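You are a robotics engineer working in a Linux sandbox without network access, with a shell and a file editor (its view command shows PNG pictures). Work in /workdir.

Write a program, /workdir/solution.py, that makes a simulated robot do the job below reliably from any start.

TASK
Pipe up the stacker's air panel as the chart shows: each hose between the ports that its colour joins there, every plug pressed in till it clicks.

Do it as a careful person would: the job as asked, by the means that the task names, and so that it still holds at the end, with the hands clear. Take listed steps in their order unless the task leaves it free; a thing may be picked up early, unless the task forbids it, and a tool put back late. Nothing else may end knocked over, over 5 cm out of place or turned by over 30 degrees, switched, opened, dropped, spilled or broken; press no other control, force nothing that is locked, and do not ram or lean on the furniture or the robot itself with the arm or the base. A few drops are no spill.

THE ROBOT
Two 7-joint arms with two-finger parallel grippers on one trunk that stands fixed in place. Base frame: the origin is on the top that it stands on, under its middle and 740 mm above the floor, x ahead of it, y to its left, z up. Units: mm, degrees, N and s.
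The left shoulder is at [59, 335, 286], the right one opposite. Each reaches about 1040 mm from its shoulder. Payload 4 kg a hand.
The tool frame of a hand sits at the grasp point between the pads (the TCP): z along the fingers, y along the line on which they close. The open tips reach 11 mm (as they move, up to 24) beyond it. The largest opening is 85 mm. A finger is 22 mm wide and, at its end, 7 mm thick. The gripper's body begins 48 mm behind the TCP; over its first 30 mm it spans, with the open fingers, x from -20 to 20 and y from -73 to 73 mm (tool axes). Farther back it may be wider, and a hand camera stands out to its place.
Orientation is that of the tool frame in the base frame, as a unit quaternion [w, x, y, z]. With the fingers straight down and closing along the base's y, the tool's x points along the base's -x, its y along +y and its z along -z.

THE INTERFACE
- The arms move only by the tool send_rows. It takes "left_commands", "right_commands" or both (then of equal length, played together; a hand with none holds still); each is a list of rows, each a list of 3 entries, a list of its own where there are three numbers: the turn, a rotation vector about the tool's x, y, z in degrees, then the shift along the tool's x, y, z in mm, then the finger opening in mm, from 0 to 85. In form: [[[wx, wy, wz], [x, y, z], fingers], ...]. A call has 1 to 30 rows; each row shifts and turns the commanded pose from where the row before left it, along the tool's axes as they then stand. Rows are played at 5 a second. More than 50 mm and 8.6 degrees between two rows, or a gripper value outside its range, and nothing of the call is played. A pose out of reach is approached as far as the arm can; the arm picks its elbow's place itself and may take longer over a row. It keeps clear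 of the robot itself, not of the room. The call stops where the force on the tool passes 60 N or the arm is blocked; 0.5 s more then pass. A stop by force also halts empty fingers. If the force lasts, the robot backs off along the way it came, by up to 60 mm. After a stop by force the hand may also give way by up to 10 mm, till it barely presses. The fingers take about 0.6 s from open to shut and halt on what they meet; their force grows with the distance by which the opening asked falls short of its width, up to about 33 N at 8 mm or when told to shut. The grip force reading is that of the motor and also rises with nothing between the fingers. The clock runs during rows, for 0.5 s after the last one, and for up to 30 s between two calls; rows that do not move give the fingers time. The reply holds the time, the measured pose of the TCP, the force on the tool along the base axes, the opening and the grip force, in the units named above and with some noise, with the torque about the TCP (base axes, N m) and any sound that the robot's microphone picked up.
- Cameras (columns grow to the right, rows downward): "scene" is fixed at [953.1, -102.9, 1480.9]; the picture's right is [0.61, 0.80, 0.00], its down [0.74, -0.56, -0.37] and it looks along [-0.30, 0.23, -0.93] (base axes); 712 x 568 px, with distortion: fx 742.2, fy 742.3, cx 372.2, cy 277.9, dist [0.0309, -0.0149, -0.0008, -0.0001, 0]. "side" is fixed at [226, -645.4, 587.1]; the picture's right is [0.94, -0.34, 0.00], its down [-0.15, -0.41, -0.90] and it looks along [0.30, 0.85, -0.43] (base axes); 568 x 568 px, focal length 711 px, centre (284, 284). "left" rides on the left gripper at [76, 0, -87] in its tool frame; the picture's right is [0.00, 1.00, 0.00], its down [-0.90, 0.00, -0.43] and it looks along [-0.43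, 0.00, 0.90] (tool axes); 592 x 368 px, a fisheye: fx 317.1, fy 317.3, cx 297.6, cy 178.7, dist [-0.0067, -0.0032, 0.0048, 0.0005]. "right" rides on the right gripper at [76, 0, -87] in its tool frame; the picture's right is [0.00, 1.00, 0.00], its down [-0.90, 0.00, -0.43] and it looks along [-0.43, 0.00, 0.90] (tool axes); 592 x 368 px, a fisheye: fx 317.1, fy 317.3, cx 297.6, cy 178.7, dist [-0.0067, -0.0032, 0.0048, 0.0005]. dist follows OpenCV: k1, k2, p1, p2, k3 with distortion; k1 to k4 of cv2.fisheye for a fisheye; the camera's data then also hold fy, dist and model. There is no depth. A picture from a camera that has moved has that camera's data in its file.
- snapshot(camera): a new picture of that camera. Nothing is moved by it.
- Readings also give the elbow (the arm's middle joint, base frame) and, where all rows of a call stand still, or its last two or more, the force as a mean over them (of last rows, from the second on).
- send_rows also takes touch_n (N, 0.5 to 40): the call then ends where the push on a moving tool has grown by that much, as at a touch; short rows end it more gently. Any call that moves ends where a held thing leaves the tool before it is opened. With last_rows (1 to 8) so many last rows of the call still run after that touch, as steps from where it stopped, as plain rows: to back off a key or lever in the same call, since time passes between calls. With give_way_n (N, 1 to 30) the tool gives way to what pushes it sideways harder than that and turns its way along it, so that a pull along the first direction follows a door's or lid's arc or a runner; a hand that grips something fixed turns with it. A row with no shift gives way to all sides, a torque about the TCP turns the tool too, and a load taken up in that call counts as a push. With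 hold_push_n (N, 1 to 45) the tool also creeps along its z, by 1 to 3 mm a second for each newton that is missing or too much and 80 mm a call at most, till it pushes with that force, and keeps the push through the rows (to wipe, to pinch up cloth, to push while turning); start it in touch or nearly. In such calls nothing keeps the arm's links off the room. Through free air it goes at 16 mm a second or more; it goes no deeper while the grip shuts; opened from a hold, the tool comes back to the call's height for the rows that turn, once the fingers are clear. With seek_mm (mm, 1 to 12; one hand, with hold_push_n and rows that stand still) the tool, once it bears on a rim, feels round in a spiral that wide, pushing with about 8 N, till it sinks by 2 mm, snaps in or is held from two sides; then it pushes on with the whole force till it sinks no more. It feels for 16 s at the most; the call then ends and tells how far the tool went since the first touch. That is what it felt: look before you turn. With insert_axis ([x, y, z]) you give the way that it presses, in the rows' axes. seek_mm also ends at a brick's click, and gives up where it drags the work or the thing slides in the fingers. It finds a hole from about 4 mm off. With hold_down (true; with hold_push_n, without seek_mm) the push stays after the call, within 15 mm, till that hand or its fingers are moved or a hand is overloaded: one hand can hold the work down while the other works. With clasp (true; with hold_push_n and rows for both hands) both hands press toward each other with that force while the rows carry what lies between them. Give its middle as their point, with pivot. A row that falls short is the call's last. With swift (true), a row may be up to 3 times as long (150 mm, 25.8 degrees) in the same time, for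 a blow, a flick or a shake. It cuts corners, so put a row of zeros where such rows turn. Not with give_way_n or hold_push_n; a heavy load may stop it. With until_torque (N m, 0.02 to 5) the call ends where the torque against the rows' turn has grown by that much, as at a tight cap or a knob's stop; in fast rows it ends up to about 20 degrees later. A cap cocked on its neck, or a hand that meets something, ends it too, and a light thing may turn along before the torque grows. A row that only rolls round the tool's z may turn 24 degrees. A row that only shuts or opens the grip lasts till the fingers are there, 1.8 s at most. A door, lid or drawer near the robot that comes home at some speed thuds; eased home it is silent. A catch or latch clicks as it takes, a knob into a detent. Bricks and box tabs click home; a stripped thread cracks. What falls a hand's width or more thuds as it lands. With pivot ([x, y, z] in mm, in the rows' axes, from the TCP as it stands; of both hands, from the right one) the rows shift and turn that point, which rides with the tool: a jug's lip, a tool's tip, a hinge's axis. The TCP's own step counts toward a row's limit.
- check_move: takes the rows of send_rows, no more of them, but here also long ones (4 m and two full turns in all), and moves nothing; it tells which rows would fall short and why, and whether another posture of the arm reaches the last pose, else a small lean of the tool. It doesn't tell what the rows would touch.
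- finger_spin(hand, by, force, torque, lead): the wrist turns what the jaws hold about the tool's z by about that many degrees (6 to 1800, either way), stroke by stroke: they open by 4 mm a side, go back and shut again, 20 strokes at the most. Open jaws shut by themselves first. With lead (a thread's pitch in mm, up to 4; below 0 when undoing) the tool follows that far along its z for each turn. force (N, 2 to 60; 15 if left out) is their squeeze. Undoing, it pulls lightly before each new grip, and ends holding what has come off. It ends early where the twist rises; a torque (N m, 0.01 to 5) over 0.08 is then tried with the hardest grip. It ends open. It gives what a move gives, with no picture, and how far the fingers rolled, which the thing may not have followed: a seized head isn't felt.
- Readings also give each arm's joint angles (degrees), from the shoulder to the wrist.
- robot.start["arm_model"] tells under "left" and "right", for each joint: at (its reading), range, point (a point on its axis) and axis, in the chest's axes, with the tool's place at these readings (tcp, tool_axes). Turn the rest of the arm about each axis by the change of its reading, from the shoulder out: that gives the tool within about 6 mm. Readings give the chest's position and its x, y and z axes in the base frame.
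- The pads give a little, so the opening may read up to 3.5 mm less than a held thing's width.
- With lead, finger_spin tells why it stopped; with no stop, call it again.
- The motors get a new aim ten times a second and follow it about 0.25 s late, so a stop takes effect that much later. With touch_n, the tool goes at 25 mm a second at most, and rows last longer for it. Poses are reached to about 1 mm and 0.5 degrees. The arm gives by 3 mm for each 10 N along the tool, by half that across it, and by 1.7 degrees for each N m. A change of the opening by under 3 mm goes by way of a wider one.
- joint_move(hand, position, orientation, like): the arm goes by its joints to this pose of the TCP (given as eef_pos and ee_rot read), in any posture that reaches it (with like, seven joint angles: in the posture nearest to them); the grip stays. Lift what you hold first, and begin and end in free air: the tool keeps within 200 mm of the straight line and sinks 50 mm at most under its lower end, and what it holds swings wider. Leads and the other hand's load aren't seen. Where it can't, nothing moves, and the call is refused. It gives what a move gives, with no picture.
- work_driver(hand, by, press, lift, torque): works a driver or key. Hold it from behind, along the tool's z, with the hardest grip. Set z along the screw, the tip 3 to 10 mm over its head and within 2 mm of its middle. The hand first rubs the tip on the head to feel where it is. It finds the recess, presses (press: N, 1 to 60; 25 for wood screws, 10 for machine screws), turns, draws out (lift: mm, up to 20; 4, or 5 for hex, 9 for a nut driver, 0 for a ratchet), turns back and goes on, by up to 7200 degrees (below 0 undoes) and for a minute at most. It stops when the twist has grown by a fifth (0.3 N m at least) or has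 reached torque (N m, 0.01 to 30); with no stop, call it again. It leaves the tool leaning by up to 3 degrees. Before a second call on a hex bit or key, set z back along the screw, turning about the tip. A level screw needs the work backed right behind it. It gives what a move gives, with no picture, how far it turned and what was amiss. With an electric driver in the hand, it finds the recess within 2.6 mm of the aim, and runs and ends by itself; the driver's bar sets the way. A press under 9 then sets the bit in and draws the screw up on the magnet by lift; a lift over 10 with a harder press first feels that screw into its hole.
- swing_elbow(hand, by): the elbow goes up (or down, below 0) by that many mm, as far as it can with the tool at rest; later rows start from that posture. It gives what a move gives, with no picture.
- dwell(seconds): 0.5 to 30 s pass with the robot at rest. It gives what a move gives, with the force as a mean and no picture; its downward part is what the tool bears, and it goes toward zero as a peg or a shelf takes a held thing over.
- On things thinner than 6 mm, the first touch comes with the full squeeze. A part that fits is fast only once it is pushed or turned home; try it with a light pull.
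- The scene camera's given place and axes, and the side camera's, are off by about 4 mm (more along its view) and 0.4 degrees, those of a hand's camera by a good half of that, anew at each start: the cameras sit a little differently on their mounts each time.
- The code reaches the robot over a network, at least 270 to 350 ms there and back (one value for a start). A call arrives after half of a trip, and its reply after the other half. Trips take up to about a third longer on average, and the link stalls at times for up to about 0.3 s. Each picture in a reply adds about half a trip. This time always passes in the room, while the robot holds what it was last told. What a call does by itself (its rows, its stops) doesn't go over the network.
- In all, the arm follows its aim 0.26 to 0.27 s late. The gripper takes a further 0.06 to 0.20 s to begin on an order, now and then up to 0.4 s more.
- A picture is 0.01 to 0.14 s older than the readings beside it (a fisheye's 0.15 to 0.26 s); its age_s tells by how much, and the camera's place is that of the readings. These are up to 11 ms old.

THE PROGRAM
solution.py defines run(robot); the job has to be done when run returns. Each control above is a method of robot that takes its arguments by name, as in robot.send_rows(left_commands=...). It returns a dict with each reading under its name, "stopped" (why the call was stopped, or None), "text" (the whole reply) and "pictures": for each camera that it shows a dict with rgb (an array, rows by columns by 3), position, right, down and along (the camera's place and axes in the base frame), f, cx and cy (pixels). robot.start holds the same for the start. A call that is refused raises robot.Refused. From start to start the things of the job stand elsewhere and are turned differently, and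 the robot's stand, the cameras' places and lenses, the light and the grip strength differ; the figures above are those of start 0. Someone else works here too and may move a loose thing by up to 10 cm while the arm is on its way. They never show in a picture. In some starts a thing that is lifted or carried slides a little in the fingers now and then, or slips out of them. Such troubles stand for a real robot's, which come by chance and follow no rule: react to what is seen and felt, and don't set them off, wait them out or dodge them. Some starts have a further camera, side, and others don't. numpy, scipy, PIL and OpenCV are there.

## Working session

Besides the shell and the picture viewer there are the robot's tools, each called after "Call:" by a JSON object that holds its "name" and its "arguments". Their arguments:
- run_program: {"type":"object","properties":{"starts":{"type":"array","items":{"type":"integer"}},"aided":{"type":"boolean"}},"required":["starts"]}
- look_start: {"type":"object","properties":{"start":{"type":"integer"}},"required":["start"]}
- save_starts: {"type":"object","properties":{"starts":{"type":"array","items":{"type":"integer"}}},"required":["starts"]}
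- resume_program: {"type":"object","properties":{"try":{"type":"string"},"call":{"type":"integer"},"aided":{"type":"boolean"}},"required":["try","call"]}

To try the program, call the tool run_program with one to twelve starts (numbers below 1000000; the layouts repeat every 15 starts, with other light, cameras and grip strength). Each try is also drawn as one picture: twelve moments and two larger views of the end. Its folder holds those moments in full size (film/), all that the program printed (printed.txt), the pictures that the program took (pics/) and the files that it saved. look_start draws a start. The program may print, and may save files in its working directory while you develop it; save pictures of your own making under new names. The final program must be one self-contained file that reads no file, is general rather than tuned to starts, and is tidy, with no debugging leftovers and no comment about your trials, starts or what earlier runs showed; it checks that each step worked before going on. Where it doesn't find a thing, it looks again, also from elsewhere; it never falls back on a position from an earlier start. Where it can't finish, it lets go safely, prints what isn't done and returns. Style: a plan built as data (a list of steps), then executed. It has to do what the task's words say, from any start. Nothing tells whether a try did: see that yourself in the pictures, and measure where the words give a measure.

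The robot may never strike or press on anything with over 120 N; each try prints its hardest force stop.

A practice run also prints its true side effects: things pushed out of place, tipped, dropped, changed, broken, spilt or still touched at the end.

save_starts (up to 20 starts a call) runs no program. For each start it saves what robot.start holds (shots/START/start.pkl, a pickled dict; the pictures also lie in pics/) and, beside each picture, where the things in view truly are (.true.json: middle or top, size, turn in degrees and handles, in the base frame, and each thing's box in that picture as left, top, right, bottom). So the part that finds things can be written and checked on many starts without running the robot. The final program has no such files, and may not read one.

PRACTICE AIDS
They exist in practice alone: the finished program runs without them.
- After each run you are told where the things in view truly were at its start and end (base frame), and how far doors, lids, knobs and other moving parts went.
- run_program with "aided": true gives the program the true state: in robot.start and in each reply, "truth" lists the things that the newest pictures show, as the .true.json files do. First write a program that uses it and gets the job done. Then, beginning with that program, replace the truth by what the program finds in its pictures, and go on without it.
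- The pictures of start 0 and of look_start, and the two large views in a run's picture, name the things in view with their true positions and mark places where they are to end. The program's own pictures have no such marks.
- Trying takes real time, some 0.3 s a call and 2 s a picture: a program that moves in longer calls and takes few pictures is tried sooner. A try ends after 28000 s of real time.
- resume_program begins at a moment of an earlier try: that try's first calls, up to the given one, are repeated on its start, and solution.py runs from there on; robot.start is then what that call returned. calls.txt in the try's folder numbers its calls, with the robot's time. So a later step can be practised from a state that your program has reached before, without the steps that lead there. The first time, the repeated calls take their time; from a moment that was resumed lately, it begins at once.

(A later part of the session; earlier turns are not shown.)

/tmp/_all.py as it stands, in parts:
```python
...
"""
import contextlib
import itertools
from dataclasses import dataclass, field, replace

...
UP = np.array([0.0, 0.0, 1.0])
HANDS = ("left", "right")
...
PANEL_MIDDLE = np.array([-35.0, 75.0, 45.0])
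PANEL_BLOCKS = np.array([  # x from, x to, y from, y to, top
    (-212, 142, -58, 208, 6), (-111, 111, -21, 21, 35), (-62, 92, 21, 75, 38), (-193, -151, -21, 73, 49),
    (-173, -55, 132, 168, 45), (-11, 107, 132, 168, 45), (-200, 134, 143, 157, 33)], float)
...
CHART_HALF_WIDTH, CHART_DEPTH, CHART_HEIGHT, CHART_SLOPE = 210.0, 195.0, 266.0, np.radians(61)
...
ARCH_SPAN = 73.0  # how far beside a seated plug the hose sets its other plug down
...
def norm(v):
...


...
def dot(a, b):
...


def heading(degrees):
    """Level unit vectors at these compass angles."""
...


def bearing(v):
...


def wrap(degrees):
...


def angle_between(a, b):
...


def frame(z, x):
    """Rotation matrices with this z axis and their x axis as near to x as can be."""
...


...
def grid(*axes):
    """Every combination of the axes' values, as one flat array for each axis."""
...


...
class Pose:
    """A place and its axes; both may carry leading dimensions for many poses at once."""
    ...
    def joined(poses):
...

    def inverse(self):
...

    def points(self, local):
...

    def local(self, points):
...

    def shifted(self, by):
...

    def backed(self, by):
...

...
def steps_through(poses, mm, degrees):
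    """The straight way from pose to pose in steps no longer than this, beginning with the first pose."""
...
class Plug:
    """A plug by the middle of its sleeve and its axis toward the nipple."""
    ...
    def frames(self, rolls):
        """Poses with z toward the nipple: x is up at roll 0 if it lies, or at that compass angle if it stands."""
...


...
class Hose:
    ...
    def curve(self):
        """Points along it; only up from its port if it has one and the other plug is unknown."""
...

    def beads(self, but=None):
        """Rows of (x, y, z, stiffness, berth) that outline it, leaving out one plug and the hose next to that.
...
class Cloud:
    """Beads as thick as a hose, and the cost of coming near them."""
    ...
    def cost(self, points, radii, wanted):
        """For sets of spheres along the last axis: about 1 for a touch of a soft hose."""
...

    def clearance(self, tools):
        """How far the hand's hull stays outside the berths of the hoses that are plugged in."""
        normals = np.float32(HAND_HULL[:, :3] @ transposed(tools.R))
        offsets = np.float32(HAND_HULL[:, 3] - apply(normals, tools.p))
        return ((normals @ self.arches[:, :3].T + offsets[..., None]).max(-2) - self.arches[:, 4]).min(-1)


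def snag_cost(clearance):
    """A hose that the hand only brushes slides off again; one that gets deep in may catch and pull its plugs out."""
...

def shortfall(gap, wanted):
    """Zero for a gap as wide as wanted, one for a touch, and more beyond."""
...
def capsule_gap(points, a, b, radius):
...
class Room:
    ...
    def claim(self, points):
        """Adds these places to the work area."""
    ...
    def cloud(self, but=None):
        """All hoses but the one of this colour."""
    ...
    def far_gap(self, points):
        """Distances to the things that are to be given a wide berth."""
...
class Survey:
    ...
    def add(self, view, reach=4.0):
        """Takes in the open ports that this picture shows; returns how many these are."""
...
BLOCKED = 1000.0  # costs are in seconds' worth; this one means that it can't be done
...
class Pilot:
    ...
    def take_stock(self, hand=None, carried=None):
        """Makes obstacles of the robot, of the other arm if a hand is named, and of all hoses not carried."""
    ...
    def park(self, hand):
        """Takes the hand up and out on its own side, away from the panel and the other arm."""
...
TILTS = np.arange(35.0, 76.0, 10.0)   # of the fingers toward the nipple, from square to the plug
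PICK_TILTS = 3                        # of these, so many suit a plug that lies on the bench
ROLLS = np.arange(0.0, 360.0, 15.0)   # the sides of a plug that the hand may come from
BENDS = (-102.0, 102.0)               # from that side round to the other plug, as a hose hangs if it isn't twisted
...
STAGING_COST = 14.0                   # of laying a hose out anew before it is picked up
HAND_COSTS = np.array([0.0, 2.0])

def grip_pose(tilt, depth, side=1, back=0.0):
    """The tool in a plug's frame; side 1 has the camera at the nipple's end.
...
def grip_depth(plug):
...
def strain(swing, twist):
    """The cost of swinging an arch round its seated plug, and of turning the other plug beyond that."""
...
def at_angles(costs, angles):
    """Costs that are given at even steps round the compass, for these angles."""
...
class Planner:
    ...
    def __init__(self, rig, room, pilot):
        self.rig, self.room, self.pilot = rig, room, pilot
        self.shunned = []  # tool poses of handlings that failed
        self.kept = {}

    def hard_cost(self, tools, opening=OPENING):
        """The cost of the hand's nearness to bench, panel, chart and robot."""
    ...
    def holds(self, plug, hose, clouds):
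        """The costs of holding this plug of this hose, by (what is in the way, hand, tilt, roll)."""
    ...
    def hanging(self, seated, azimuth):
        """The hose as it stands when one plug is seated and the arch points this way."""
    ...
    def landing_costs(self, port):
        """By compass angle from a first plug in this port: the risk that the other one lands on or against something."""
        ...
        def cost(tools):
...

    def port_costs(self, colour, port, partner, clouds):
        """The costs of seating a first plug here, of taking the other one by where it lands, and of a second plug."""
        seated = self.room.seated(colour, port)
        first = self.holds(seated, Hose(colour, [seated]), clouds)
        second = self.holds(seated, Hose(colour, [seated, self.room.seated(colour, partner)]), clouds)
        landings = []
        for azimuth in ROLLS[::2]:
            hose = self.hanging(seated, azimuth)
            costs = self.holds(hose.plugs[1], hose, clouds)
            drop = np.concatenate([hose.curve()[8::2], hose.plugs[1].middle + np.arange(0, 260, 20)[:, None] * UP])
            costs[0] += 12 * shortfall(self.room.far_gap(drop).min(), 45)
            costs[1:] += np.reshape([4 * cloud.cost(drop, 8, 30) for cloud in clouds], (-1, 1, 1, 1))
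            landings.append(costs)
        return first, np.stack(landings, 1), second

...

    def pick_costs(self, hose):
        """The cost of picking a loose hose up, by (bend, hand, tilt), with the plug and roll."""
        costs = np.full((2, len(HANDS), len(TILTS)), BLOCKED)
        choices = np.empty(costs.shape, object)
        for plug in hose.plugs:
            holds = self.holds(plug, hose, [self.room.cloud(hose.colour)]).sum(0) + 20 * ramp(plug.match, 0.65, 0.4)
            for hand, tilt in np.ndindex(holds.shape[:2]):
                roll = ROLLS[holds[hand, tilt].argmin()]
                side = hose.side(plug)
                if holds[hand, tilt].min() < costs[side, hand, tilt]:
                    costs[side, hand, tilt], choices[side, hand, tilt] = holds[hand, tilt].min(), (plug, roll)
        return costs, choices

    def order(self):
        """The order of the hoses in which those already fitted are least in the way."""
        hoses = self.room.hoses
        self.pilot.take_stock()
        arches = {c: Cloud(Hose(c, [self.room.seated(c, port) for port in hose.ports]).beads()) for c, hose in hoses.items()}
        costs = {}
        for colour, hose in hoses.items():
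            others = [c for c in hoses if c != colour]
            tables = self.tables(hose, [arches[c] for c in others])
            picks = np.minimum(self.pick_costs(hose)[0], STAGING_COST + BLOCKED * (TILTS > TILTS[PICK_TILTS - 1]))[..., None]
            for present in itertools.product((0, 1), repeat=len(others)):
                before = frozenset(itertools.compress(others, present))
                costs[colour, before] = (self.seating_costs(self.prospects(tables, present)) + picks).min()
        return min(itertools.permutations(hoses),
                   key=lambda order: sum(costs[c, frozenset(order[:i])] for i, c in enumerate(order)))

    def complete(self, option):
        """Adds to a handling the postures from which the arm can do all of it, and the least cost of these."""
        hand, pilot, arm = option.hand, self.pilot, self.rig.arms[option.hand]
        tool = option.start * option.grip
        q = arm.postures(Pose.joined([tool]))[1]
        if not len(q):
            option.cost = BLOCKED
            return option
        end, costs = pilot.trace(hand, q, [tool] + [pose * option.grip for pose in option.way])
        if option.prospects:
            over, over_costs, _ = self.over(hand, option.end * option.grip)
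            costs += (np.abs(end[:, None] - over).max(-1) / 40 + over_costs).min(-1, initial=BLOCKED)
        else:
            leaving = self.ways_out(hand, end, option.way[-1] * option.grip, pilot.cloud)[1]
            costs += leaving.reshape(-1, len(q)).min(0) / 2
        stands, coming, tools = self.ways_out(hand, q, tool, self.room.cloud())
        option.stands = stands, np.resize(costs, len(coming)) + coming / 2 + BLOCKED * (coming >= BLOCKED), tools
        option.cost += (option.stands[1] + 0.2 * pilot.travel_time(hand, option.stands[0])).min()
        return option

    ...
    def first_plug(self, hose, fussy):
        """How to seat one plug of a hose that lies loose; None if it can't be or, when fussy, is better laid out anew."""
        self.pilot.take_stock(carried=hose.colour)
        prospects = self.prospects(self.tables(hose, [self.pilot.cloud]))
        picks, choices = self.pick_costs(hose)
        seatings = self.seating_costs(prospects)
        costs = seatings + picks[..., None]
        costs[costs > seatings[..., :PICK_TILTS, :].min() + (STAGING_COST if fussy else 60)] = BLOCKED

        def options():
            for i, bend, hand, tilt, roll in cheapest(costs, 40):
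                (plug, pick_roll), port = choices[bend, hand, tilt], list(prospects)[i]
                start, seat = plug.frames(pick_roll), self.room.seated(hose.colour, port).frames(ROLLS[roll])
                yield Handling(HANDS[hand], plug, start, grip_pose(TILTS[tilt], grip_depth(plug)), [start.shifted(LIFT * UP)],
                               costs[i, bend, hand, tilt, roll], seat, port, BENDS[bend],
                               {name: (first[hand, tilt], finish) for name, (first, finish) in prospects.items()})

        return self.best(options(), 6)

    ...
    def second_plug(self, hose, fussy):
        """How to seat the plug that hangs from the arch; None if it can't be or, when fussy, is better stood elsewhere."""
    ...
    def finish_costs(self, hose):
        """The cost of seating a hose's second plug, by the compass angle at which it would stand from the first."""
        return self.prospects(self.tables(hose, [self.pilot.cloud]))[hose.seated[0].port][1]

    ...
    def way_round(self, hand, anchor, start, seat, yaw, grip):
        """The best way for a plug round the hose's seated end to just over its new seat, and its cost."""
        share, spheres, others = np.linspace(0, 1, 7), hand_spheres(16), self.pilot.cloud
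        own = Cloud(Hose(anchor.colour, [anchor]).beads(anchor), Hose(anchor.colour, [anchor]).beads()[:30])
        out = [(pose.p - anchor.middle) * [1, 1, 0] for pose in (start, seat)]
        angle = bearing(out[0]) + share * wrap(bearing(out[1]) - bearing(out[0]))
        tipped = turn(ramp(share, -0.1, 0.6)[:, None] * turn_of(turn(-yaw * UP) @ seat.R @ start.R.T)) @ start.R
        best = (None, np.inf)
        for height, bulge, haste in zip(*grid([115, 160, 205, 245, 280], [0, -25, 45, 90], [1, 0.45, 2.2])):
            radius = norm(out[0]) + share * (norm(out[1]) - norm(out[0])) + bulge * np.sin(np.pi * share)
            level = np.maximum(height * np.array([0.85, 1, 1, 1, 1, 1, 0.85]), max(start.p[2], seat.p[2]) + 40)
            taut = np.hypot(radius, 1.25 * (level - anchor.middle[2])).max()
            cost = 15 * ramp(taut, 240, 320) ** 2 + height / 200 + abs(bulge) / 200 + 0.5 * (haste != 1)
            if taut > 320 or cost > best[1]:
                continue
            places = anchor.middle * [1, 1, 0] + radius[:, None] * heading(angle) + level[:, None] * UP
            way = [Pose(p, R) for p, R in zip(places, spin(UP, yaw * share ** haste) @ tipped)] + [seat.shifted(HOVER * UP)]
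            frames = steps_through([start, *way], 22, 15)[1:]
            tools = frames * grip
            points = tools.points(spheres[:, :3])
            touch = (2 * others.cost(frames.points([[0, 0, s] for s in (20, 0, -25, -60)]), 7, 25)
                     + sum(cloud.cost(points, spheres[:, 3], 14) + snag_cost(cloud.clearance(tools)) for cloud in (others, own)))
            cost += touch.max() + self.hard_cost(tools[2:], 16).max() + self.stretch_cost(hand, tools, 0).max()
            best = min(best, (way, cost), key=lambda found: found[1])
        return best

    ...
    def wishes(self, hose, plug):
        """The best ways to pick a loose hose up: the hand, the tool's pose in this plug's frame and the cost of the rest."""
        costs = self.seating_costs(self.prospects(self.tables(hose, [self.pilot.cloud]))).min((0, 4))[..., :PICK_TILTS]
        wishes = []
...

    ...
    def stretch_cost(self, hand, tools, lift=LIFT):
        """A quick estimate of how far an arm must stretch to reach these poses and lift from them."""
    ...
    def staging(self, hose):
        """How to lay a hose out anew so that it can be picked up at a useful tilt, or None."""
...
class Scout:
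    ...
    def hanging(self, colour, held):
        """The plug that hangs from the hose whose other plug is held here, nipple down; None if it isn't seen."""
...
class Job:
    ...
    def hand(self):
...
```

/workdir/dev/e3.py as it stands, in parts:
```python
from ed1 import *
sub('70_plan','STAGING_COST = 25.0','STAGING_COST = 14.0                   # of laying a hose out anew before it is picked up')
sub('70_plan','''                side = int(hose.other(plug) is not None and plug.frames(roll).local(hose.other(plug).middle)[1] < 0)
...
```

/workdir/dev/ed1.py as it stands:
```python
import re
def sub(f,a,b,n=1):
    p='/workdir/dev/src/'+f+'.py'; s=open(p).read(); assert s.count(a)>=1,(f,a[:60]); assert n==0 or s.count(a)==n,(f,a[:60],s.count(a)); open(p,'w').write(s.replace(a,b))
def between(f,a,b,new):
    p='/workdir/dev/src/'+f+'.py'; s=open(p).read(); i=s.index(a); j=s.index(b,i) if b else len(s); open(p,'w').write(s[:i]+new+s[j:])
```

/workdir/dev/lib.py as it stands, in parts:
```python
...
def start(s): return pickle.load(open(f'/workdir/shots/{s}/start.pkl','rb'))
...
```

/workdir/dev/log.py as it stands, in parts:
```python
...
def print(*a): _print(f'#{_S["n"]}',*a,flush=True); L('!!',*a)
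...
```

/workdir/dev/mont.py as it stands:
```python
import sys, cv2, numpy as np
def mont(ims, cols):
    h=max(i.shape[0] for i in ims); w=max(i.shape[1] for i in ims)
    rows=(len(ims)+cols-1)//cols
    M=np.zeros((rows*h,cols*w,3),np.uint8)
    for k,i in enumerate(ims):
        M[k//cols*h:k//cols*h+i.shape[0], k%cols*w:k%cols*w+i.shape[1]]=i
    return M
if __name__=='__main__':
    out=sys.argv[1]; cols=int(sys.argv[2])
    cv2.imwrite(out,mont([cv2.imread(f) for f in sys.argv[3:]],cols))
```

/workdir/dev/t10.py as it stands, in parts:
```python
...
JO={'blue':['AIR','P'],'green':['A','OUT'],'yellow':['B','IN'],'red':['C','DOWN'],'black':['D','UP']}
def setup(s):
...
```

```bash
cd /workdir/dev; cp -r src src_pre13; cat > e1.py <<'EOF'
from ed1 import *
sub('00_head','import contextlib\n','import contextlib\nimport functools\n')
sub('30_room','''    def clearance(self, tools):''','''    def hurdle(self, a, b):
        """The height of the plugged-in hoses that stand across the line between two places."""
        flat = np.array([1, 1, 0])
        return self.arches[capsule_gap(self.arches[:, :3] * flat, a * flat, b * flat, 10) < 0, 2].max(initial=0)

    def clearance(self, tools):''')
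sub('70_plan','''        self.kept = {}
''','''        self.kept = {}
        self.pauses = {}   # for a hose that waits half fitted: its first port, and the hose that is fitted meanwhile
''')
between('70_plan','    def port_costs(','    def pick_costs(','''    def arch(self, colour):
        """The hose as it will stand in the end."""
        return Cloud(Hose(colour, [self.room.seated(colour, port) for port in self.room.hoses[colour].ports]).beads())

    def half_arch(self, colour, port):
        """The hose as it stands with one plug in this port and the other away from the panel's middle."""
        seated = self.room.seated(colour, port)
        return Cloud(self.hanging(seated, bearing(seated.middle - self.room.panel.points(PANEL_MIDDLE))).beads())

    def landed_costs(self, seated, clouds):
        """The costs of taking a first plug's partner, by (what is in the way, where it lands, hand, tilt, roll)."""
        landings = []
        for azimuth in ROLLS[::2]:
            hose = self.hanging(seated, azimuth)
            costs = self.holds(hose.plugs[1], hose, clouds)
            drop = np.concatenate([hose.curve()[8::2], hose.plugs[1].middle + np.arange(0, 260, 20)[:, None] * UP])
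            costs[0] += 12 * shortfall(self.room.far_gap(drop).min(), 45)
            costs[1:] += np.reshape([4 * cloud.cost(drop, 8, 30) for cloud in clouds], (-1, 1, 1, 1))
            landings.append(costs)
        return np.stack(landings, 1)

    def carry_costs(self, a, b, clouds):
        """The costs of bringing that partner to seat b, by (what is in the way, where it lands, hand, tilt, roll, new roll)."""
        swing = wrap(bearing(b.middle - a.middle) - ROLLS[::2])[:, None, None]
        twist = wrap(ROLLS - ROLLS[:, None] - swing)
        passed = ROLLS[:, None] + np.multiply.outer([0.35, 0.5, 0.65], swing + twist)
        tilt, roll = grid(TILTS, ROLLS)
        costs = []
        for height in [0] + [cloud.hurdle(a.middle, b.middle) for cloud in clouds]:
            midway = replace(a, middle=(a.middle + b.middle) * [0.5, 0.5, 0] + max(130, height + 15) * UP)
            tools = midway.frames(roll) * grip_pose(tilt, grip_depth(a))
            stretch = [self.stretch_cost(hand, tools, 0).clip(0, 60).reshape(len(TILTS), -1) for hand in HANDS]
            costs.append(np.moveaxis([[at_angles(row, passed).min(0) for row in rows] for rows in stretch], 2, 0))
        return np.float32([costs[0] + strain(swing, twist)[:, None, None]] + [cost - costs[0] for cost in costs[1:]])

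    def tables(self, hose, clouds):
        """By first port: the costs of seating the first plug, of taking, carrying and seating the second, and of waiting.

        They are kept while the hoses in the way stay as they are.
        """
        key = (hose.colour, len(self.shunned), *(cloud.arches.tobytes() for cloud in clouds))
        if key not in self.kept:
            self.kept[key] = {}
            for a, b in itertools.permutations(self.room.seated(hose.colour, port) for port in hose.ports):
                places = a.middle[:2] + ARCH_SPAN * heading(ROLLS)[:, None, :2]
                waiting = [25 * shortfall(norm(places - cloud.arches[:, :2]).min(-1), 130) for cloud in clouds]
                self.kept[key][a.port] = (
                    self.holds(a, Hose(a.colour, [a]), clouds), self.landed_costs(a, clouds), self.carry_costs(a, b, clouds),
                    self.holds(b, Hose(a.colour, [a, b]), clouds), np.array(waiting))
        return self.kept[key]

    def prospects(self, tables, present, coming):
        """By first port: the costs of the seating by (hand, tilt, roll), and of all the rest by where the other plug lands.

        Of what is in the way in the tables, some is present all along and some comes between the two plugs.
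        """
        result = {}
        for port, (first, *rest, waiting) in tables.items():
            take, carry, second = (np.tensordot([1, *np.add(present, coming)], table, 1) for table in rest)
            finish = (take[..., None] + carry + second[:, :, None]).min((1, 2, 3, 4)).clip(0, 100)
            result[port] = (np.tensordot([1, *present], first, 1),
                            at_angles(finish, ROLLS) + self.landing_costs(port) + np.dot(coming, waiting))
        return result

    def outlook(self, hose):
        """A hose's prospects as things stand now."""
        port, inner = self.pauses.get(hose.colour, (None, None))
        if inner is None:
            return self.prospects(self.tables(hose, [self.pilot.cloud]), [1], [0])
        prospects = self.prospects(self.tables(hose, [self.pilot.cloud, self.arch(inner)]), [1, 0], [0, 1])
        return {name: (first + 25 * (name != port), finish) for name, (first, finish) in prospects.items()}

    @staticmethod
    def seating_costs(prospects):
        """The cost of the whole hose by (first port, bend, hand, tilt, roll) of the first seating."""
        return np.array([[first + at_angles(finish, ROLLS + bend) for bend in BENDS] for first, finish in prospects.values()])

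''')
between('70_plan','    def order(self):','    def complete(','''    def order(self):
        """The order in which the hoses are least in each other's way, as pairs of a colour and the plugs then seated.

        Of two hoses that cross, one may wait with its first plug seated till the other is in.
        """
        hoses = self.room.hoses
        self.pilot.take_stock()
        arches = {colour: self.arch(colour) for colour in hoses}
        crossing = [(a, b) for a, b in itertools.permutations(hoses) if arches[a].hurdle(*map(self.room.port, hoses[b].ports))]
        things, tables, picks = {}, {}, {}
        for colour, hose in hoses.items():
            things[colour] = {other: arches[other] for other in hoses if other != colour} | {
                port: self.half_arch(a, port) for a, b in crossing if b == colour for port in hoses[a].ports}
            tables[colour] = self.tables(hose, things[colour].values())
            picks[colour] = np.minimum(self.pick_costs(hose)[0], STAGING_COST + BLOCKED * (TILTS > TILTS[PICK_TILTS - 1]))

        def costs(colour, present, coming=()):
            prospects = self.prospects(tables[colour], *([int(name in names) for name in things[colour]] for names in (present, coming)))
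            return dict(zip(prospects, (self.seating_costs(prospects) + picks[colour][..., None]).min((1, 2, 3, 4))))

        @functools.cache
        def rest(done):
            turns = [(min(costs(colour, done).values()), [(colour, 2)], {}) for colour in hoses if colour not in done]
            turns += [(cost + min(costs(b, done | {port}).values()) + PAUSE_COST, [(a, 1), (b, 2), (a, 2)], {a: (port, b)})
                      for a, b in crossing if not done & {a, b} for port, cost in costs(a, done, [b]).items()]
            plans = [(cost + after[0], steps + after[1], pauses | after[2]) for cost, steps, pauses in turns
                     for after in [rest(done | {colour for colour, _ in steps})]]
            return min(plans, key=lambda plan: plan[0], default=(0, [], {}))

        _, steps, self.pauses = rest(frozenset())
        return steps

''')
sub('70_plan','HAND_COSTS = np','PAUSE_COST = 3.0                      # of leaving a hose half fitted for a while\nHAND_COSTS = np')
sub('70_plan','prospects = self.prospects(self.tables(hose, [self.pilot.cloud]))\n        picks','prospects = self.outlook(hose)\n        picks')
sub('70_plan','return self.prospects(self.tables(hose, [self.pilot.cloud]))[hose.seated[0].port][1]','return self.outlook(hose)[hose.seated[0].port][1]')
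sub('70_plan','self.seating_costs(self.prospects(self.tables(hose, [self.pilot.cloud]))).min','self.seating_costs(self.outlook(hose)).min')
between('70_plan','        best = (None, np.inf)\n        for height, bulge','            taut =','''        best, hurdle = (None, np.inf), others.hurdle(anchor.middle, seat.p)
        heights = hurdle + np.array([12, 30, 55]) if hurdle > 100 else [115, 160, 205, 245, 280]
        for height, bulge, haste, ends in zip(*grid(heights, [0, -25, 45, 90], [1, 0.45, 2.2], [0.85, 0.55])):
            radius = norm(out[0]) + share * (norm(out[1]) - norm(out[0])) + bulge * np.sin(np.pi * share)
            level = np.maximum(height * np.array([ends, ends + 0.3, 1, 1, 1, ends + 0.3, ends]).clip(0, 1), max(start.p[2], seat.p[2]) + 40)
''')
sub('70_plan','height / 200 + abs(bulge) / 200 + 0.5 * (haste != 1)','height / 200 + abs(bulge) / 200 + 0.5 * (haste != 1) + 1.5 * (ends < 0.8)')
EOF
python3 e1.py; cat lib.py | head -30; cat > t11.py <<'EOF'
from t10 import *
def clear(pl,o):
    t=(o.start*o.grip); e=o.end*o.grip; c=pl.room.cloud(o.plug.colour)
    f=lambda t:min(99,c.clearance(Pose.joined([t.backed(b) for b in (0,35,70)]+[t.shifted(z*UP) for z in (45,90,145,205)])).min())
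    w=min(99,c.clearance(steps_through([o.start,*o.way],22,15)*o.grip).min())
    return f"({f(t):.0f},{w:.0f},{f(e):.0f})"
for s in map(int,sys.argv[1:]):
    f,rig,room,pilot,pl,ch=setup(s); t0=time.time()
    known = [room.panel.points([(x, y, 0) for x in PANEL_BLOCKS[0, :2] for y in PANEL_BLOCKS[0, 2:4]]),room.chart.points([[-CHART_HALF_WIDTH, 0, 0], [CHART_HALF_WIDTH, 0, 0]])]
    room.claim(np.concatenate(known + [hose.curve() for hose in room.hoses.values()]))
    yaw=bearing(room.panel.R[:,0]); pilot.park('right'); pilot.park('left')
    def show(o):
        if o is None: return 'None'
        tilt=90-angle_between(o.grip.R[:,2],UP)
        return f"{o.hand[0]} {o.cost:.0f} t{tilt:.0f} "+((f"" if o.prospects else f"{wrap(bearing(o.start.R[:,0])-yaw):.0f}>")+f"{o.port}@{wrap(bearing(o.end.R[:,0])-yaw):.0f}"+(f" land {wrap(bearing(o.end.R[:,0])+o.bend-yaw):.0f}" if o.prospects else f" top {max(w.p[2] for w in o.way):.0f}")+' '+clear(pl,o) if o.port else f"stage{room.panel.local(o.end.p)[:2].round()}")
    order=pl.order(); print('start',s,'%.0fs'%(time.time()-t0),pl.pauses,flush=True)
    for col,count in order:
        hose=room.hoses[col]; out=[]; t1=time.time()
        if not hose.seated:
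          o=pl.first_plug(hose,True)
          for _ in range(3):
            if o is None:
              o=pl.staging(hose); out.append(show(o))
              if o is not None:
                moved=Pose(o.end.p*[1,1,0]+8*UP,frame(o.end.R[:,2]*[1,1,0],UP))*o.plug.frames(0).inverse(); hose.plugs=[Plug(col,moved.points(p.middle),moved.R@p.axis,1.) for p in hose.plugs]
                o=pl.first_plug(hose,_<1)
          out.append(show(o))
          if o is not None:
            hose.plugs=pl.hanging(room.seated(col,o.port),bearing(o.end.R[:,0])+o.bend).plugs; hose.plugs[1].match=1
        if count==2:
            pl.pauses.pop(col,None)
            if hose.seated: out.append(show(pl.second_plug(hose,True)))
            room.hoses[col]=Hose(col,[room.seated(col,p) for p in JO[col]],JO[col])
        print('  ',col,' | '.join(out),'%.0fs'%(time.time()-t1),flush=True)
    print('   %.0fs'%(time.time()-t0))
EOF
export OMP_NUM_THREADS=1 OPENBLAS_NUM_THREADS=1; (timeout 560 python3 t11.py 0 1 > o1.txt 2>&1 &); timeout 560 python3 t11.py 2 4 > o2.txt 2>&1; sleep 5; cat o1.txt o2.txt
```

```text
import glob, pickle, json, time, sys, os
_src=''.join(open(f).read() for f in sorted(glob.glob('/workdir/dev/src/*.py')))
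open('/tmp/_all.py','w').write(_src)
exec(compile(_src,'/tmp/_all.py','exec'))
np.set_printoptions(precision=2, suppress=True, linewidth=170)
from mont import mont
def start(s): return pickle.load(open(f'/workdir/shots/{s}/start.pkl','rb'))
def truth(s,cam='scene'): return json.load(open(f'/workdir/shots/{s}/pics/000_{cam}.true.json'))['things']
def save(name,im): cv2.imwrite('/workdir/dev/'+name+'.png',np.clip(im,0,255).astype(np.uint8)[...,::-1])
def q2R(q): return Rotation.from_quat([q[1],q[2],q[3],q[0]]).as_matrix()
def readlog(run):
    out=[]
    with open(f'/workdir/runs/{run}/log.pkl','rb') as f:
        while True:
            try: d=pickle.load(f)
            except EOFError: break
            d['pic']['rgb']=cv2.imdecode(d['pic']['rgb'],-1); out.append(d)
    return out
def views(run,err=None):
    mounts={h:Mount([2.5]*3+[.3]*3) for h in HANDS}; mounts['scene']=Mount([6]*3+[.5]*3); mounts['side']=Mount([6]*3+[.5]*3)
    V=[]
    for d in readlog(run):
        c=d['cam']; n=d['now']
        hand=(Pose(np.array(n[c+'_eef_pos']),q2R(n[c+'_ee_rot'])),n[c+'_grip_width']) if c in HANDS else ()
        v=View(d['pic'],mounts[c],*hand); v.raw=d['pic']['rgb']; v.n=d['n']; v.cam=c; v.who=d['who']; v.truth=d['truth']; v.now=n
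        mounts[c].learn(d['err']); V.append(v)
    return V,mounts
Traceback (most recent call last):
  File "/workdir/dev/t11.py", line 16, in <module>
    order=pl.order(); print('start',s,'%.0fs'%(time.time()-t0),pl.pauses,flush=True)
  File "/tmp/_all.py", line 1662, in order
    crossing = [(a, b) for a, b in itertools.permutations(hoses) if arches[a].hurdle(*map(self.room.port, hoses[b].ports))]
                           ^^^^
ValueError: too many values to unpack (expected 2)
Traceback (most recent call last):
  File "/workdir/dev/t11.py", line 16, in <module>
    order=pl.order(); print('start',s,'%.0fs'%(time.time()-t0),pl.pauses,flush=True)
  File "/tmp/_all.py", line 1662, in order
    crossing = [(a, b) for a, b in itertools.permutations(hoses) if arches[a].hurdle(*map(self.room.port, hoses[b].ports))]
                           ^^^^
ValueError: too many values to unpack (expected 2)
```

```bash
cd /workdir/dev; python3 - <<'EOF'
from ed1 import *
sub('70_plan','itertools.permutations(hoses) if arches','itertools.permutations(hoses, 2) if arches')
EOF
export OMP_NUM_THREADS=1 OPENBLAS_NUM_THREADS=1; (timeout 560 python3 t11.py 0 1 > o1.txt 2>&1 &); timeout 560 python3 t11.py 2 4 > o2.txt 2>&1; sleep 15; cat o1.txt o2.txt
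```

```text
start 0 32s {}
   green l 8 t55 A@30 land 132 (99,99,99) | l 3 t55 60>OUT@15 top 115 (99,99,99) 15s
   black l 21 t-15 stage[221. 221.] | l 14 t55 UP@60 land -42 (85,89,29) | l 5 t55 -90>D@-135 top 115 (17,17,16) 25s
   red l 27 t-15 stage[198. 209.] | l 21 t45 DOWN@60 land -42 (-11,-7,34) | l 41 t75 -90>C@-120 top 243 (-14,-8,-5) 36s
   yellow l 11 t55 IN@-150 land -48 (99,99,50) | l 19 t65 -135>B@-90 top 255 (-4,-19,-5) 17s
   blue l 7 t55 AIR@-150 land -48 (99,99,80) | l 4 t55 -135>P@-105 top 115 (68,6,4) 16s
   141s
start 1 29s {'black': ('D', 'red')}
   black l 16 t-15 stage[218. 181.] | l 9 t45 D@120 land 18 (99,99,99) 12s
   red l 15 t-45 stage[-185.  -91.] | l 19 t45 DOWN@-120 land 138 (22,28,-15) | l 15 t65 -165>C@-120 top 115 (99,11,8) 20s
   black l 13 t55 75>UP@-165 top 248 (4,-5,39) 12s
   green l 15 t55 A@-135 land 123 (99,99,53) | l 4 t55 -165>OUT@-150 top 115 (79,42,39) 11s
   yellow r 13 t55 IN@-150 land -48 (99,99,50) | l 18 t55 -135>B@-105 top 255 (1,-22,-10) 14s
   blue l 7 t55 AIR@-150 land -48 (99,99,80) | l 4 t55 -135>P@-105 top 115 (68,6,4) 14s
   113s
start 2 26s {}
   green l 9 t55 OUT@-15 land -117 (99,99,99) | l 3 t55 -45>A@-15 top 115 (99,99,99) 14s
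   yellow l 14 t55 stage[-284.  102.] | l 15 t55 B@-15 land -117 (99,99,23) | l 18 t45 -15>IN@-90 top 255 (30,4,2) 32s
   blue l 7 t55 AIR@-150 land -48 (99,99,80) | l 3 t55 -135>P@-90 top 115 (69,-2,-2) 15s
   black l 21 t35 D@-90 land 12 (99,99,35) | l 8 t55 -90>UP@15 top 115 (83,47,37) 15s
   red l 19 t35 DOWN@30 land -72 (85,85,40) | l 7 t55 -30>C@-90 top 243 (3,-5,-2) 16s
   118s
start 4 29s {'black': ('D', 'red')}
   black l 22 t35 D@135 land 33 (99,99,99) 5s
   red l 30 t-45 stage[-159. -115.] | l 16 t35 DOWN@-165 land -63 (30,30,47) | l 17 t55 -165>C@165 top 115 (-27,-20,20) 35s
   black l 12 t55 75>UP@165 top 248 (-7,-7,52) 17s
   yellow r 10 t55 IN@-150 land -48 (99,99,99) | l 3 t55 -150>B@-150 top 115 (85,21,20) 14s
   green l 19 t55 A@-120 land 138 (87,88,5) | l 13 t65 -165>OUT@105 top 244 (-9,-11,-2) 17s
   blue l 7 t55 AIR@-150 land -48 (99,99,80) | l 6 t55 -135>P@-105 top 115 (69,6,4) 16s
   131s
```

```bash
cd /workdir/dev; cat > t37.py <<'EOF'
from t10 import *
# estimated against true costs of each way to fit a crossing pair (ideal pick)
def clear(pl,o):
    t=(o.start*o.grip); e=o.end*o.grip; c=pl.room.cloud(o.plug.colour)
    f=lambda t:min(99,c.clearance(Pose.joined([t.backed(b) for b in (0,35,70)]+[t.shifted(z*UP) for z in (45,90,145,205)])).min())
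    w=min(99,c.clearance(steps_through([o.start,*o.way],22,15)*o.grip).min())
    return f"({f(t):.0f},{w:.0f},{f(e):.0f})"
s=int(sys.argv[1]); f,rig,room,pilot,pl,ch=setup(s); yaw=bearing(room.panel.R[:,0]); pilot.park('right'); pilot.park('left')
def reset(done):
    for c in JO: room.hoses[c]=Hose(c,[room.seated(c,p) for p in JO[c]] if c in done else [],JO[c])
def first(col,port):
    hose=room.hoses[col]; pilot.take_stock(carried=col); pr=pl.outlook(hose)
    if port: pr={port:pr[port]}
    sc=pl.seating_costs(pr)[...,:3,:]; i=np.unravel_index(sc.argmin(),sc.shape); port=list(pr)[i[0]]; az=ROLLS[i[4]]+BENDS[i[1]]
    hose.plugs=pl.hanging(room.seated(col,port),az).plugs; hose.plugs[1].match=1
    fc=pr[port][0][i[2:]]
    return f"{col[:3]} {port}@{wrap(ROLLS[i[4]]-yaw):.0f} f{fc:.0f} land{wrap(az-yaw):.0f} est{sc.min()-fc:.0f}"
def second(col):
    pl.pauses.pop(col,None); o=pl.second_plug(room.hoses[col],False); room.hoses[col]=Hose(col,[room.seated(col,p) for p in JO[col]],JO[col])
    return 'None' if o is None else f"{col[:3]} c{o.cost:.0f} t{90-angle_between(o.grip.R[:,2],UP):.0f} {wrap(bearing(o.start.R[:,0])-yaw):.0f}>{wrap(bearing(o.end.R[:,0])-yaw):.0f} top{max(w.p[2] for w in o.way):.0f} {clear(pl,o)}"
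for spec in sys.argv[2:]:
  pair,oth=spec.split(':'); oth=[c for c in JO if c[:3] in oth.split(',')]; pair=[c for c in JO if c[:3] in pair.split(',')]
  for x,y in (pair,pair[::-1]):
    for port in JO[x]:
        reset(oth+[y]); print(s,'after',y,'|',first(x,port),'|',second(x),flush=True)
        reset(oth); pl.pauses={x:(port,y)}; print(s,'   nest |',first(x,port),'|',first(y,None),'|',second(y),'|',second(x),flush=True)
EOF
export OMP_NUM_THREADS=1 OPENBLAS_NUM_THREADS=1; (timeout 560 python3 t37.py 0 red,bla: gre,yel:red,bla > o1.txt 2>&1 &); timeout 560 python3 t37.py 2 red,bla: gre,yel:red,bla > o2.txt 2>&1; sleep 25; cat o1.txt o2.txt
```

```text
0 after black | red C@-150 f0 land-48 est14 | None
0    nest | red C@120 f0 land-138 est18 | bla UP@60 f0 land-42 est7 | bla c9 t55 60>75 top115 (66,8,3) | red c24 t55 -165>75 top243 (66,4,29)
0 after black | red DOWN@75 f0 land-27 est8 | red c45 t65 -105>-165 top243 (-28,-24,5)
0    nest | red DOWN@-120 f0 land-18 est8 | bla UP@60 f1 land-42 est4 | bla c4 t55 -105>-135 top115 (24,42,92) | red c40 t65 -105>-165 top243 (-23,-19,5)
0 after red | bla D@-120 f10 land-18 est13 | bla c26 t55 90>-135 top248 (-12,-6,15)
0    nest | bla D@120 f0 land18 est7 | red DOWN@120 f0 land-138 est5 | red c5 t55 -120>-120 top115 (7,-3,7) | bla c19 t55 90>-165 top248 (-17,-14,39)
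0 after red | bla UP@150 f2 land48 est15 | bla c43 t65 150>45 top248 (42,-28,-28)
0    nest | bla UP@120 f1 land-138 est17 | red DOWN@45 f1 land-57 est1 | red c3 t55 -150>-180 top115 (19,20,18) | bla c41 t65 -90>45 top248 (10,-32,-28)
0 after yellow | gre A@-120 f0 land138 est8 | gre c13 t65 -165>90 top244 (-8,-11,6)
0    nest | gre A@120 f0 land-138 est14 | yel IN@-150 f1 land-48 est5 | yel c32 t65 -120>-90 top245 (-6,-26,-21) | gre c22 t65 -165>90 top226 (54,-3,6)
0 after yellow | gre OUT@120 f5 land-138 est9 | gre c8 t55 -135>-120 top226 (-13,-3,3)
0    nest | gre OUT@150 f4 land48 est12 | yel IN@-150 f1 land-48 est1 | yel c3 t55 -150>-150 top115 (37,21,19) | gre c22 t65 30>-105 top244 (5,-17,-1)
0 after green | yel B@-90 f2 land168 est30 | yel c15 t55 -180>-150 top255 (-6,1,48)
0    nest | yel B@150 f0 land-108 est12 | gre OUT@150 f4 land-108 est2 | gre c3 t55 -165>-165 top115 (61,12,2) | yel c18 t55 -165>60 top255 (7,-3,-3)
0 after green | yel IN@-150 f1 land-48 est4 | yel c19 t65 -135>-90 top255 (-4,-19,-5)
0    nest | yel IN@-45 f0 land-147 est7 | gre A@-120 f0 land138 est6 | gre c7 t55 75>75 top115 (-5,-8,-1) | yel c19 t65 -150>-90 top255 (99,-10,-5)
2 after black | red C@-150 f1 land-48 est8 | red c13 t55 -150>-30 top243 (17,7,9)
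2    nest | red C@45 f0 land-57 est16 | bla D@-30 f3 land72 est5 | bla c3 t55 -15>30 top115 (32,40,78) | red c15 t55 -150>-30 top243 (27,7,9)
2 after black | red DOWN@45 f0 land-57 est1 | red c7 t55 -45>-105 top243 (2,1,1)
2    nest | red DOWN@60 f0 land-42 est3 | bla D@-45 f0 land57 est3 | bla c13 t55 -30>60 top115 (-1,-23,-6) | red c6 t55 -60>-135 top243 (10,2,10)
2 after red | bla D@-45 f0 land57 est2 | bla c13 t55 -0>60 top248 (23,-13,-8)
2    nest | bla D@-75 f0 land27 est6 | red DOWN@45 f0 land-57 est2 | red c10 t55 15>-90 top245 (-0,-21,-5) | bla c14 t55 -0>60 top248 (57,-9,-8)
2 after red | bla UP@-165 f7 land93 est23 | bla c28 t55 -0>-90 top248 (-8,-4,-3)
2    nest | bla UP@-45 f0 land-147 est17 | red DOWN@45 f0 land-57 est1 | red c3 t55 30>-15 top115 (90,97,88) | bla c9 t55 -90>15 top248 (18,-9,1)
2 after yellow | gre A@-135 f0 land-33 est29 | gre c38 t45 -105>60 top244 (20,-23,-13)
2    nest | gre A@-45 f3 land-147 est28 | yel IN@-45 f11 land-147 est12 | yel c11 t45 -135>-90 top115 (94,-1,-9) | gre c83 t35 -60>-120 top226 (34,-36,-57)
2 after yellow | gre OUT@15 f52 land117 est28 | None
2    nest | gre OUT@-150 f3 land108 est31 | yel IN@-135 f5 land-33 est4 | yel c4 t55 -75>-105 top115 (15,-6,5) | None
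2 after green | yel B@-30 f25 land-132 est6 | yel c17 t45 -30>-90 top255 (15,3,2)
2    nest | yel B@165 f3 land-93 est16 | gre A@-135 f1 land123 est11 | gre c10 t45 -165>-135 top115 (56,36,35) | yel c25 t45 -15>-90 top255 (6,4,2)
2 after green | yel IN@-150 f12 land-48 est10 | yel c19 t55 -135>-90 top255 (2,-19,-0)
2    nest | yel IN@-45 f1 land-147 est9 | gre A@-135 f0 land123 est18 | gre c18 t55 -135>-105 top115 (24,-0,1) | yel c17 t45 -135>-90 top255 (96,-8,2)
```

```bash
cd /workdir/dev; cat > e2.py <<'EOF'
from ed1 import *
between('70_plan','    def carry_costs(','    def tables(','''    def carry_costs(self, a, b, clouds):
        """The costs of bringing that partner to seat b, by (what is in the way, where it lands, hand, tilt, roll, new roll)."""
        share, out = np.array([0.2, 0.5, 0.8]), (b.middle - a.middle) * [1, 1, 0]
        swing = wrap(bearing(out) - ROLLS[::2])[:, None]
        places = (ARCH_SPAN + share * (norm(out) - ARCH_SPAN))[:, None] * heading(ROLLS[::2, None] + share * swing)
        twist = wrap(ROLLS - ROLLS[:, None] - swing[..., None])
        passed = ROLLS[:, None] + np.multiply.outer(share ** HASTES[:, None], swing[..., None] + twist)
        _, station, landing, _, _ = np.indices(passed.shape, sparse=True)
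        passed = np.rint(passed / ROLLS[1]).astype(int) % len(ROLLS)
        held = a.frames(ROLLS) * grip_pose(TILTS[:, None], grip_depth(a))
        costs = []
        for cloud in [Cloud(), *clouds]:
            height = max(130, cloud.hurdle(a.middle, b.middle) + HURDLE_GAPS[0])
            tools = held.shifted(places[:, :, None, None] + (height - a.middle[2]) * UP)
            cost = snag_cost(cloud.clearance(tools)) + [self.stretch_cost(hand, tools, 0) for hand in HANDS]
            costs.append(np.float32(cost.clip(0, 60))[:, landing, station, :, passed].max(1).min(0).transpose(0, 3, 4, 1, 2))
        return np.float32([costs[0] + strain(swing[..., None], twist)[:, None, None]] + [cost - costs[0] for cost in costs[1:]])

''')
sub('70_plan','hurdle + np.array([12, 30, 55]) if','hurdle + HURDLE_GAPS if')
sub('70_plan','[0, -25, 45, 90], [1, 0.45, 2.2], [0.85','[0, -25, 45, 90], HASTES, [0.85')
sub('70_plan','STAGING_COST = 14.0 ','''HURDLE_GAPS = np.array([12, 30, 55])  # by which a plug's middle may pass over another hose
HASTES = np.array([1, 0.45, 2.2])     # for a plug that turns evenly, early or late on its way
STAGING_COST = 14.0 ''')
EOF
python3 e2.py; export OMP_NUM_THREADS=1 OPENBLAS_NUM_THREADS=1; (timeout 560 python3 t37.py 0 red,bla: gre,yel:red,bla > o1.txt 2>&1 &); timeout 560 python3 t37.py 2 red,bla: gre,yel:red,bla > o2.txt 2>&1; sleep 25; cat o1.txt o2.txt
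```

```text
0 after black | red C@-120 f0 land138 est22 | red c9 t55 -180>120 top243 (22,-11,-10)
0    nest | red C@120 f0 land-138 est18 | bla UP@60 f0 land-42 est7 | bla c9 t55 60>75 top115 (66,8,3) | red c24 t55 -165>75 top243 (66,4,29)
0 after black | red DOWN@75 f0 land-27 est9 | red c45 t65 -105>-165 top243 (-28,-24,5)
0    nest | red DOWN@-120 f0 land-18 est8 | bla UP@60 f1 land-42 est4 | bla c4 t55 -105>-135 top115 (24,42,92) | red c40 t65 -105>-165 top243 (-23,-19,5)
0 after red | bla D@-120 f10 land-18 est13 | bla c26 t55 90>-135 top248 (-12,-6,15)
0    nest | bla D@120 f0 land18 est7 | red DOWN@120 f0 land-138 est5 | red c5 t55 -120>-120 top115 (7,-3,7) | bla c19 t55 90>-165 top248 (-17,-14,39)
0 after red | bla UP@150 f2 land48 est15 | bla c43 t65 150>45 top248 (42,-28,-28)
0    nest | bla UP@120 f1 land-138 est16 | red DOWN@45 f1 land-57 est1 | red c3 t55 -150>-180 top115 (19,20,18) | bla c41 t65 -90>45 top248 (10,-32,-28)
0 after yellow | gre A@-120 f0 land138 est9 | gre c13 t65 -165>90 top244 (-8,-11,6)
0    nest | gre A@120 f0 land-138 est14 | yel B@120 f12 land-138 est10 | yel c16 t65 -90>-150 top115 (-15,-13,94) | gre c22 t65 -165>90 top226 (54,-3,6)
0 after yellow | gre OUT@120 f5 land-138 est9 | gre c8 t55 -135>-120 top226 (-13,-3,3)
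0    nest | gre OUT@-120 f0 land138 est28 | yel IN@-150 f1 land-48 est1 | yel c3 t55 -150>-150 top115 (28,21,19) | gre c41 t55 150>-135 top226 (2,2,2)
0 after green | yel B@-90 f2 land168 est30 | yel c15 t55 -180>-150 top255 (-6,1,48)
0    nest | yel B@150 f0 land-108 est12 | gre OUT@150 f4 land-108 est2 | gre c3 t55 -165>-165 top115 (61,12,2) | yel c18 t55 -165>60 top255 (7,-3,-3)
0 after green | yel IN@-150 f1 land-48 est4 | yel c19 t65 -135>-90 top255 (-4,-19,-5)
0    nest | yel IN@-45 f0 land-147 est7 | gre A@-135 f0 land123 est7 | gre c6 t55 -135>-120 top115 (25,-10,-10) | yel c19 t65 -150>-90 top255 (99,-10,-5)
2 after black | red C@-150 f1 land-48 est8 | red c13 t55 -150>-30 top243 (17,7,9)
2    nest | red C@45 f0 land-57 est16 | bla D@-30 f3 land72 est5 | bla c3 t55 -15>30 top115 (32,40,78) | red c15 t55 -150>-30 top243 (27,7,9)
2 after black | red DOWN@45 f0 land-57 est1 | red c7 t55 -45>-105 top243 (2,1,1)
2    nest | red DOWN@60 f0 land-42 est3 | bla D@-30 f0 land-132 est7 | bla c10 t55 -30>-90 top115 (99,17,10) | red c6 t55 -60>-135 top243 (10,2,10)
2 after red | bla D@-45 f0 land57 est2 | bla c13 t55 -0>60 top248 (23,-13,-8)
2    nest | bla D@-75 f0 land27 est6 | red C@-150 f1 land-48 est8 | red c10 t55 -150>-15 top115 (14,7,13) | bla c14 t55 -0>60 top248 (57,-9,-8)
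2 after red | bla UP@-165 f7 land93 est23 | bla c28 t55 -0>-90 top248 (-8,-4,-3)
2    nest | bla UP@-45 f0 land-147 est17 | red DOWN@45 f0 land-57 est1 | red c3 t55 30>-15 top115 (90,97,88) | bla c9 t55 -90>15 top248 (18,-9,1)
2 after yellow | gre A@-150 f1 land-48 est36 | gre c43 t45 -90>60 top244 (36,-24,-13)
2    nest | gre A@-45 f3 land-147 est28 | yel IN@-45 f11 land-147 est19 | yel c11 t45 -135>-90 top115 (94,-1,-9) | gre c83 t35 -60>-120 top226 (34,-36,-57)
2 after yellow | gre OUT@15 f52 land117 est28 | None
2    nest | gre OUT@-135 f3 land123 est38 | yel IN@-135 f5 land-33 est4 | yel c4 t55 -75>-105 top115 (14,-6,5) | None
2 after green | yel B@-30 f25 land-132 est6 | yel c17 t45 -30>-90 top255 (15,3,2)
2    nest | yel B@165 f3 land-93 est16 | gre A@-135 f1 land123 est11 | gre c10 t45 -165>-135 top115 (56,36,35) | yel c25 t45 -15>-90 top255 (6,4,2)
2 after green | yel IN@-150 f12 land-48 est10 | yel c19 t55 -135>-90 top255 (2,-19,-0)
2    nest | yel IN@-45 f1 land-147 est9 | gre A@-135 f0 land123 est18 | gre c18 t55 -135>-105 top115 (24,-0,1) | yel c17 t45 -135>-90 top255 (96,-8,2)
```

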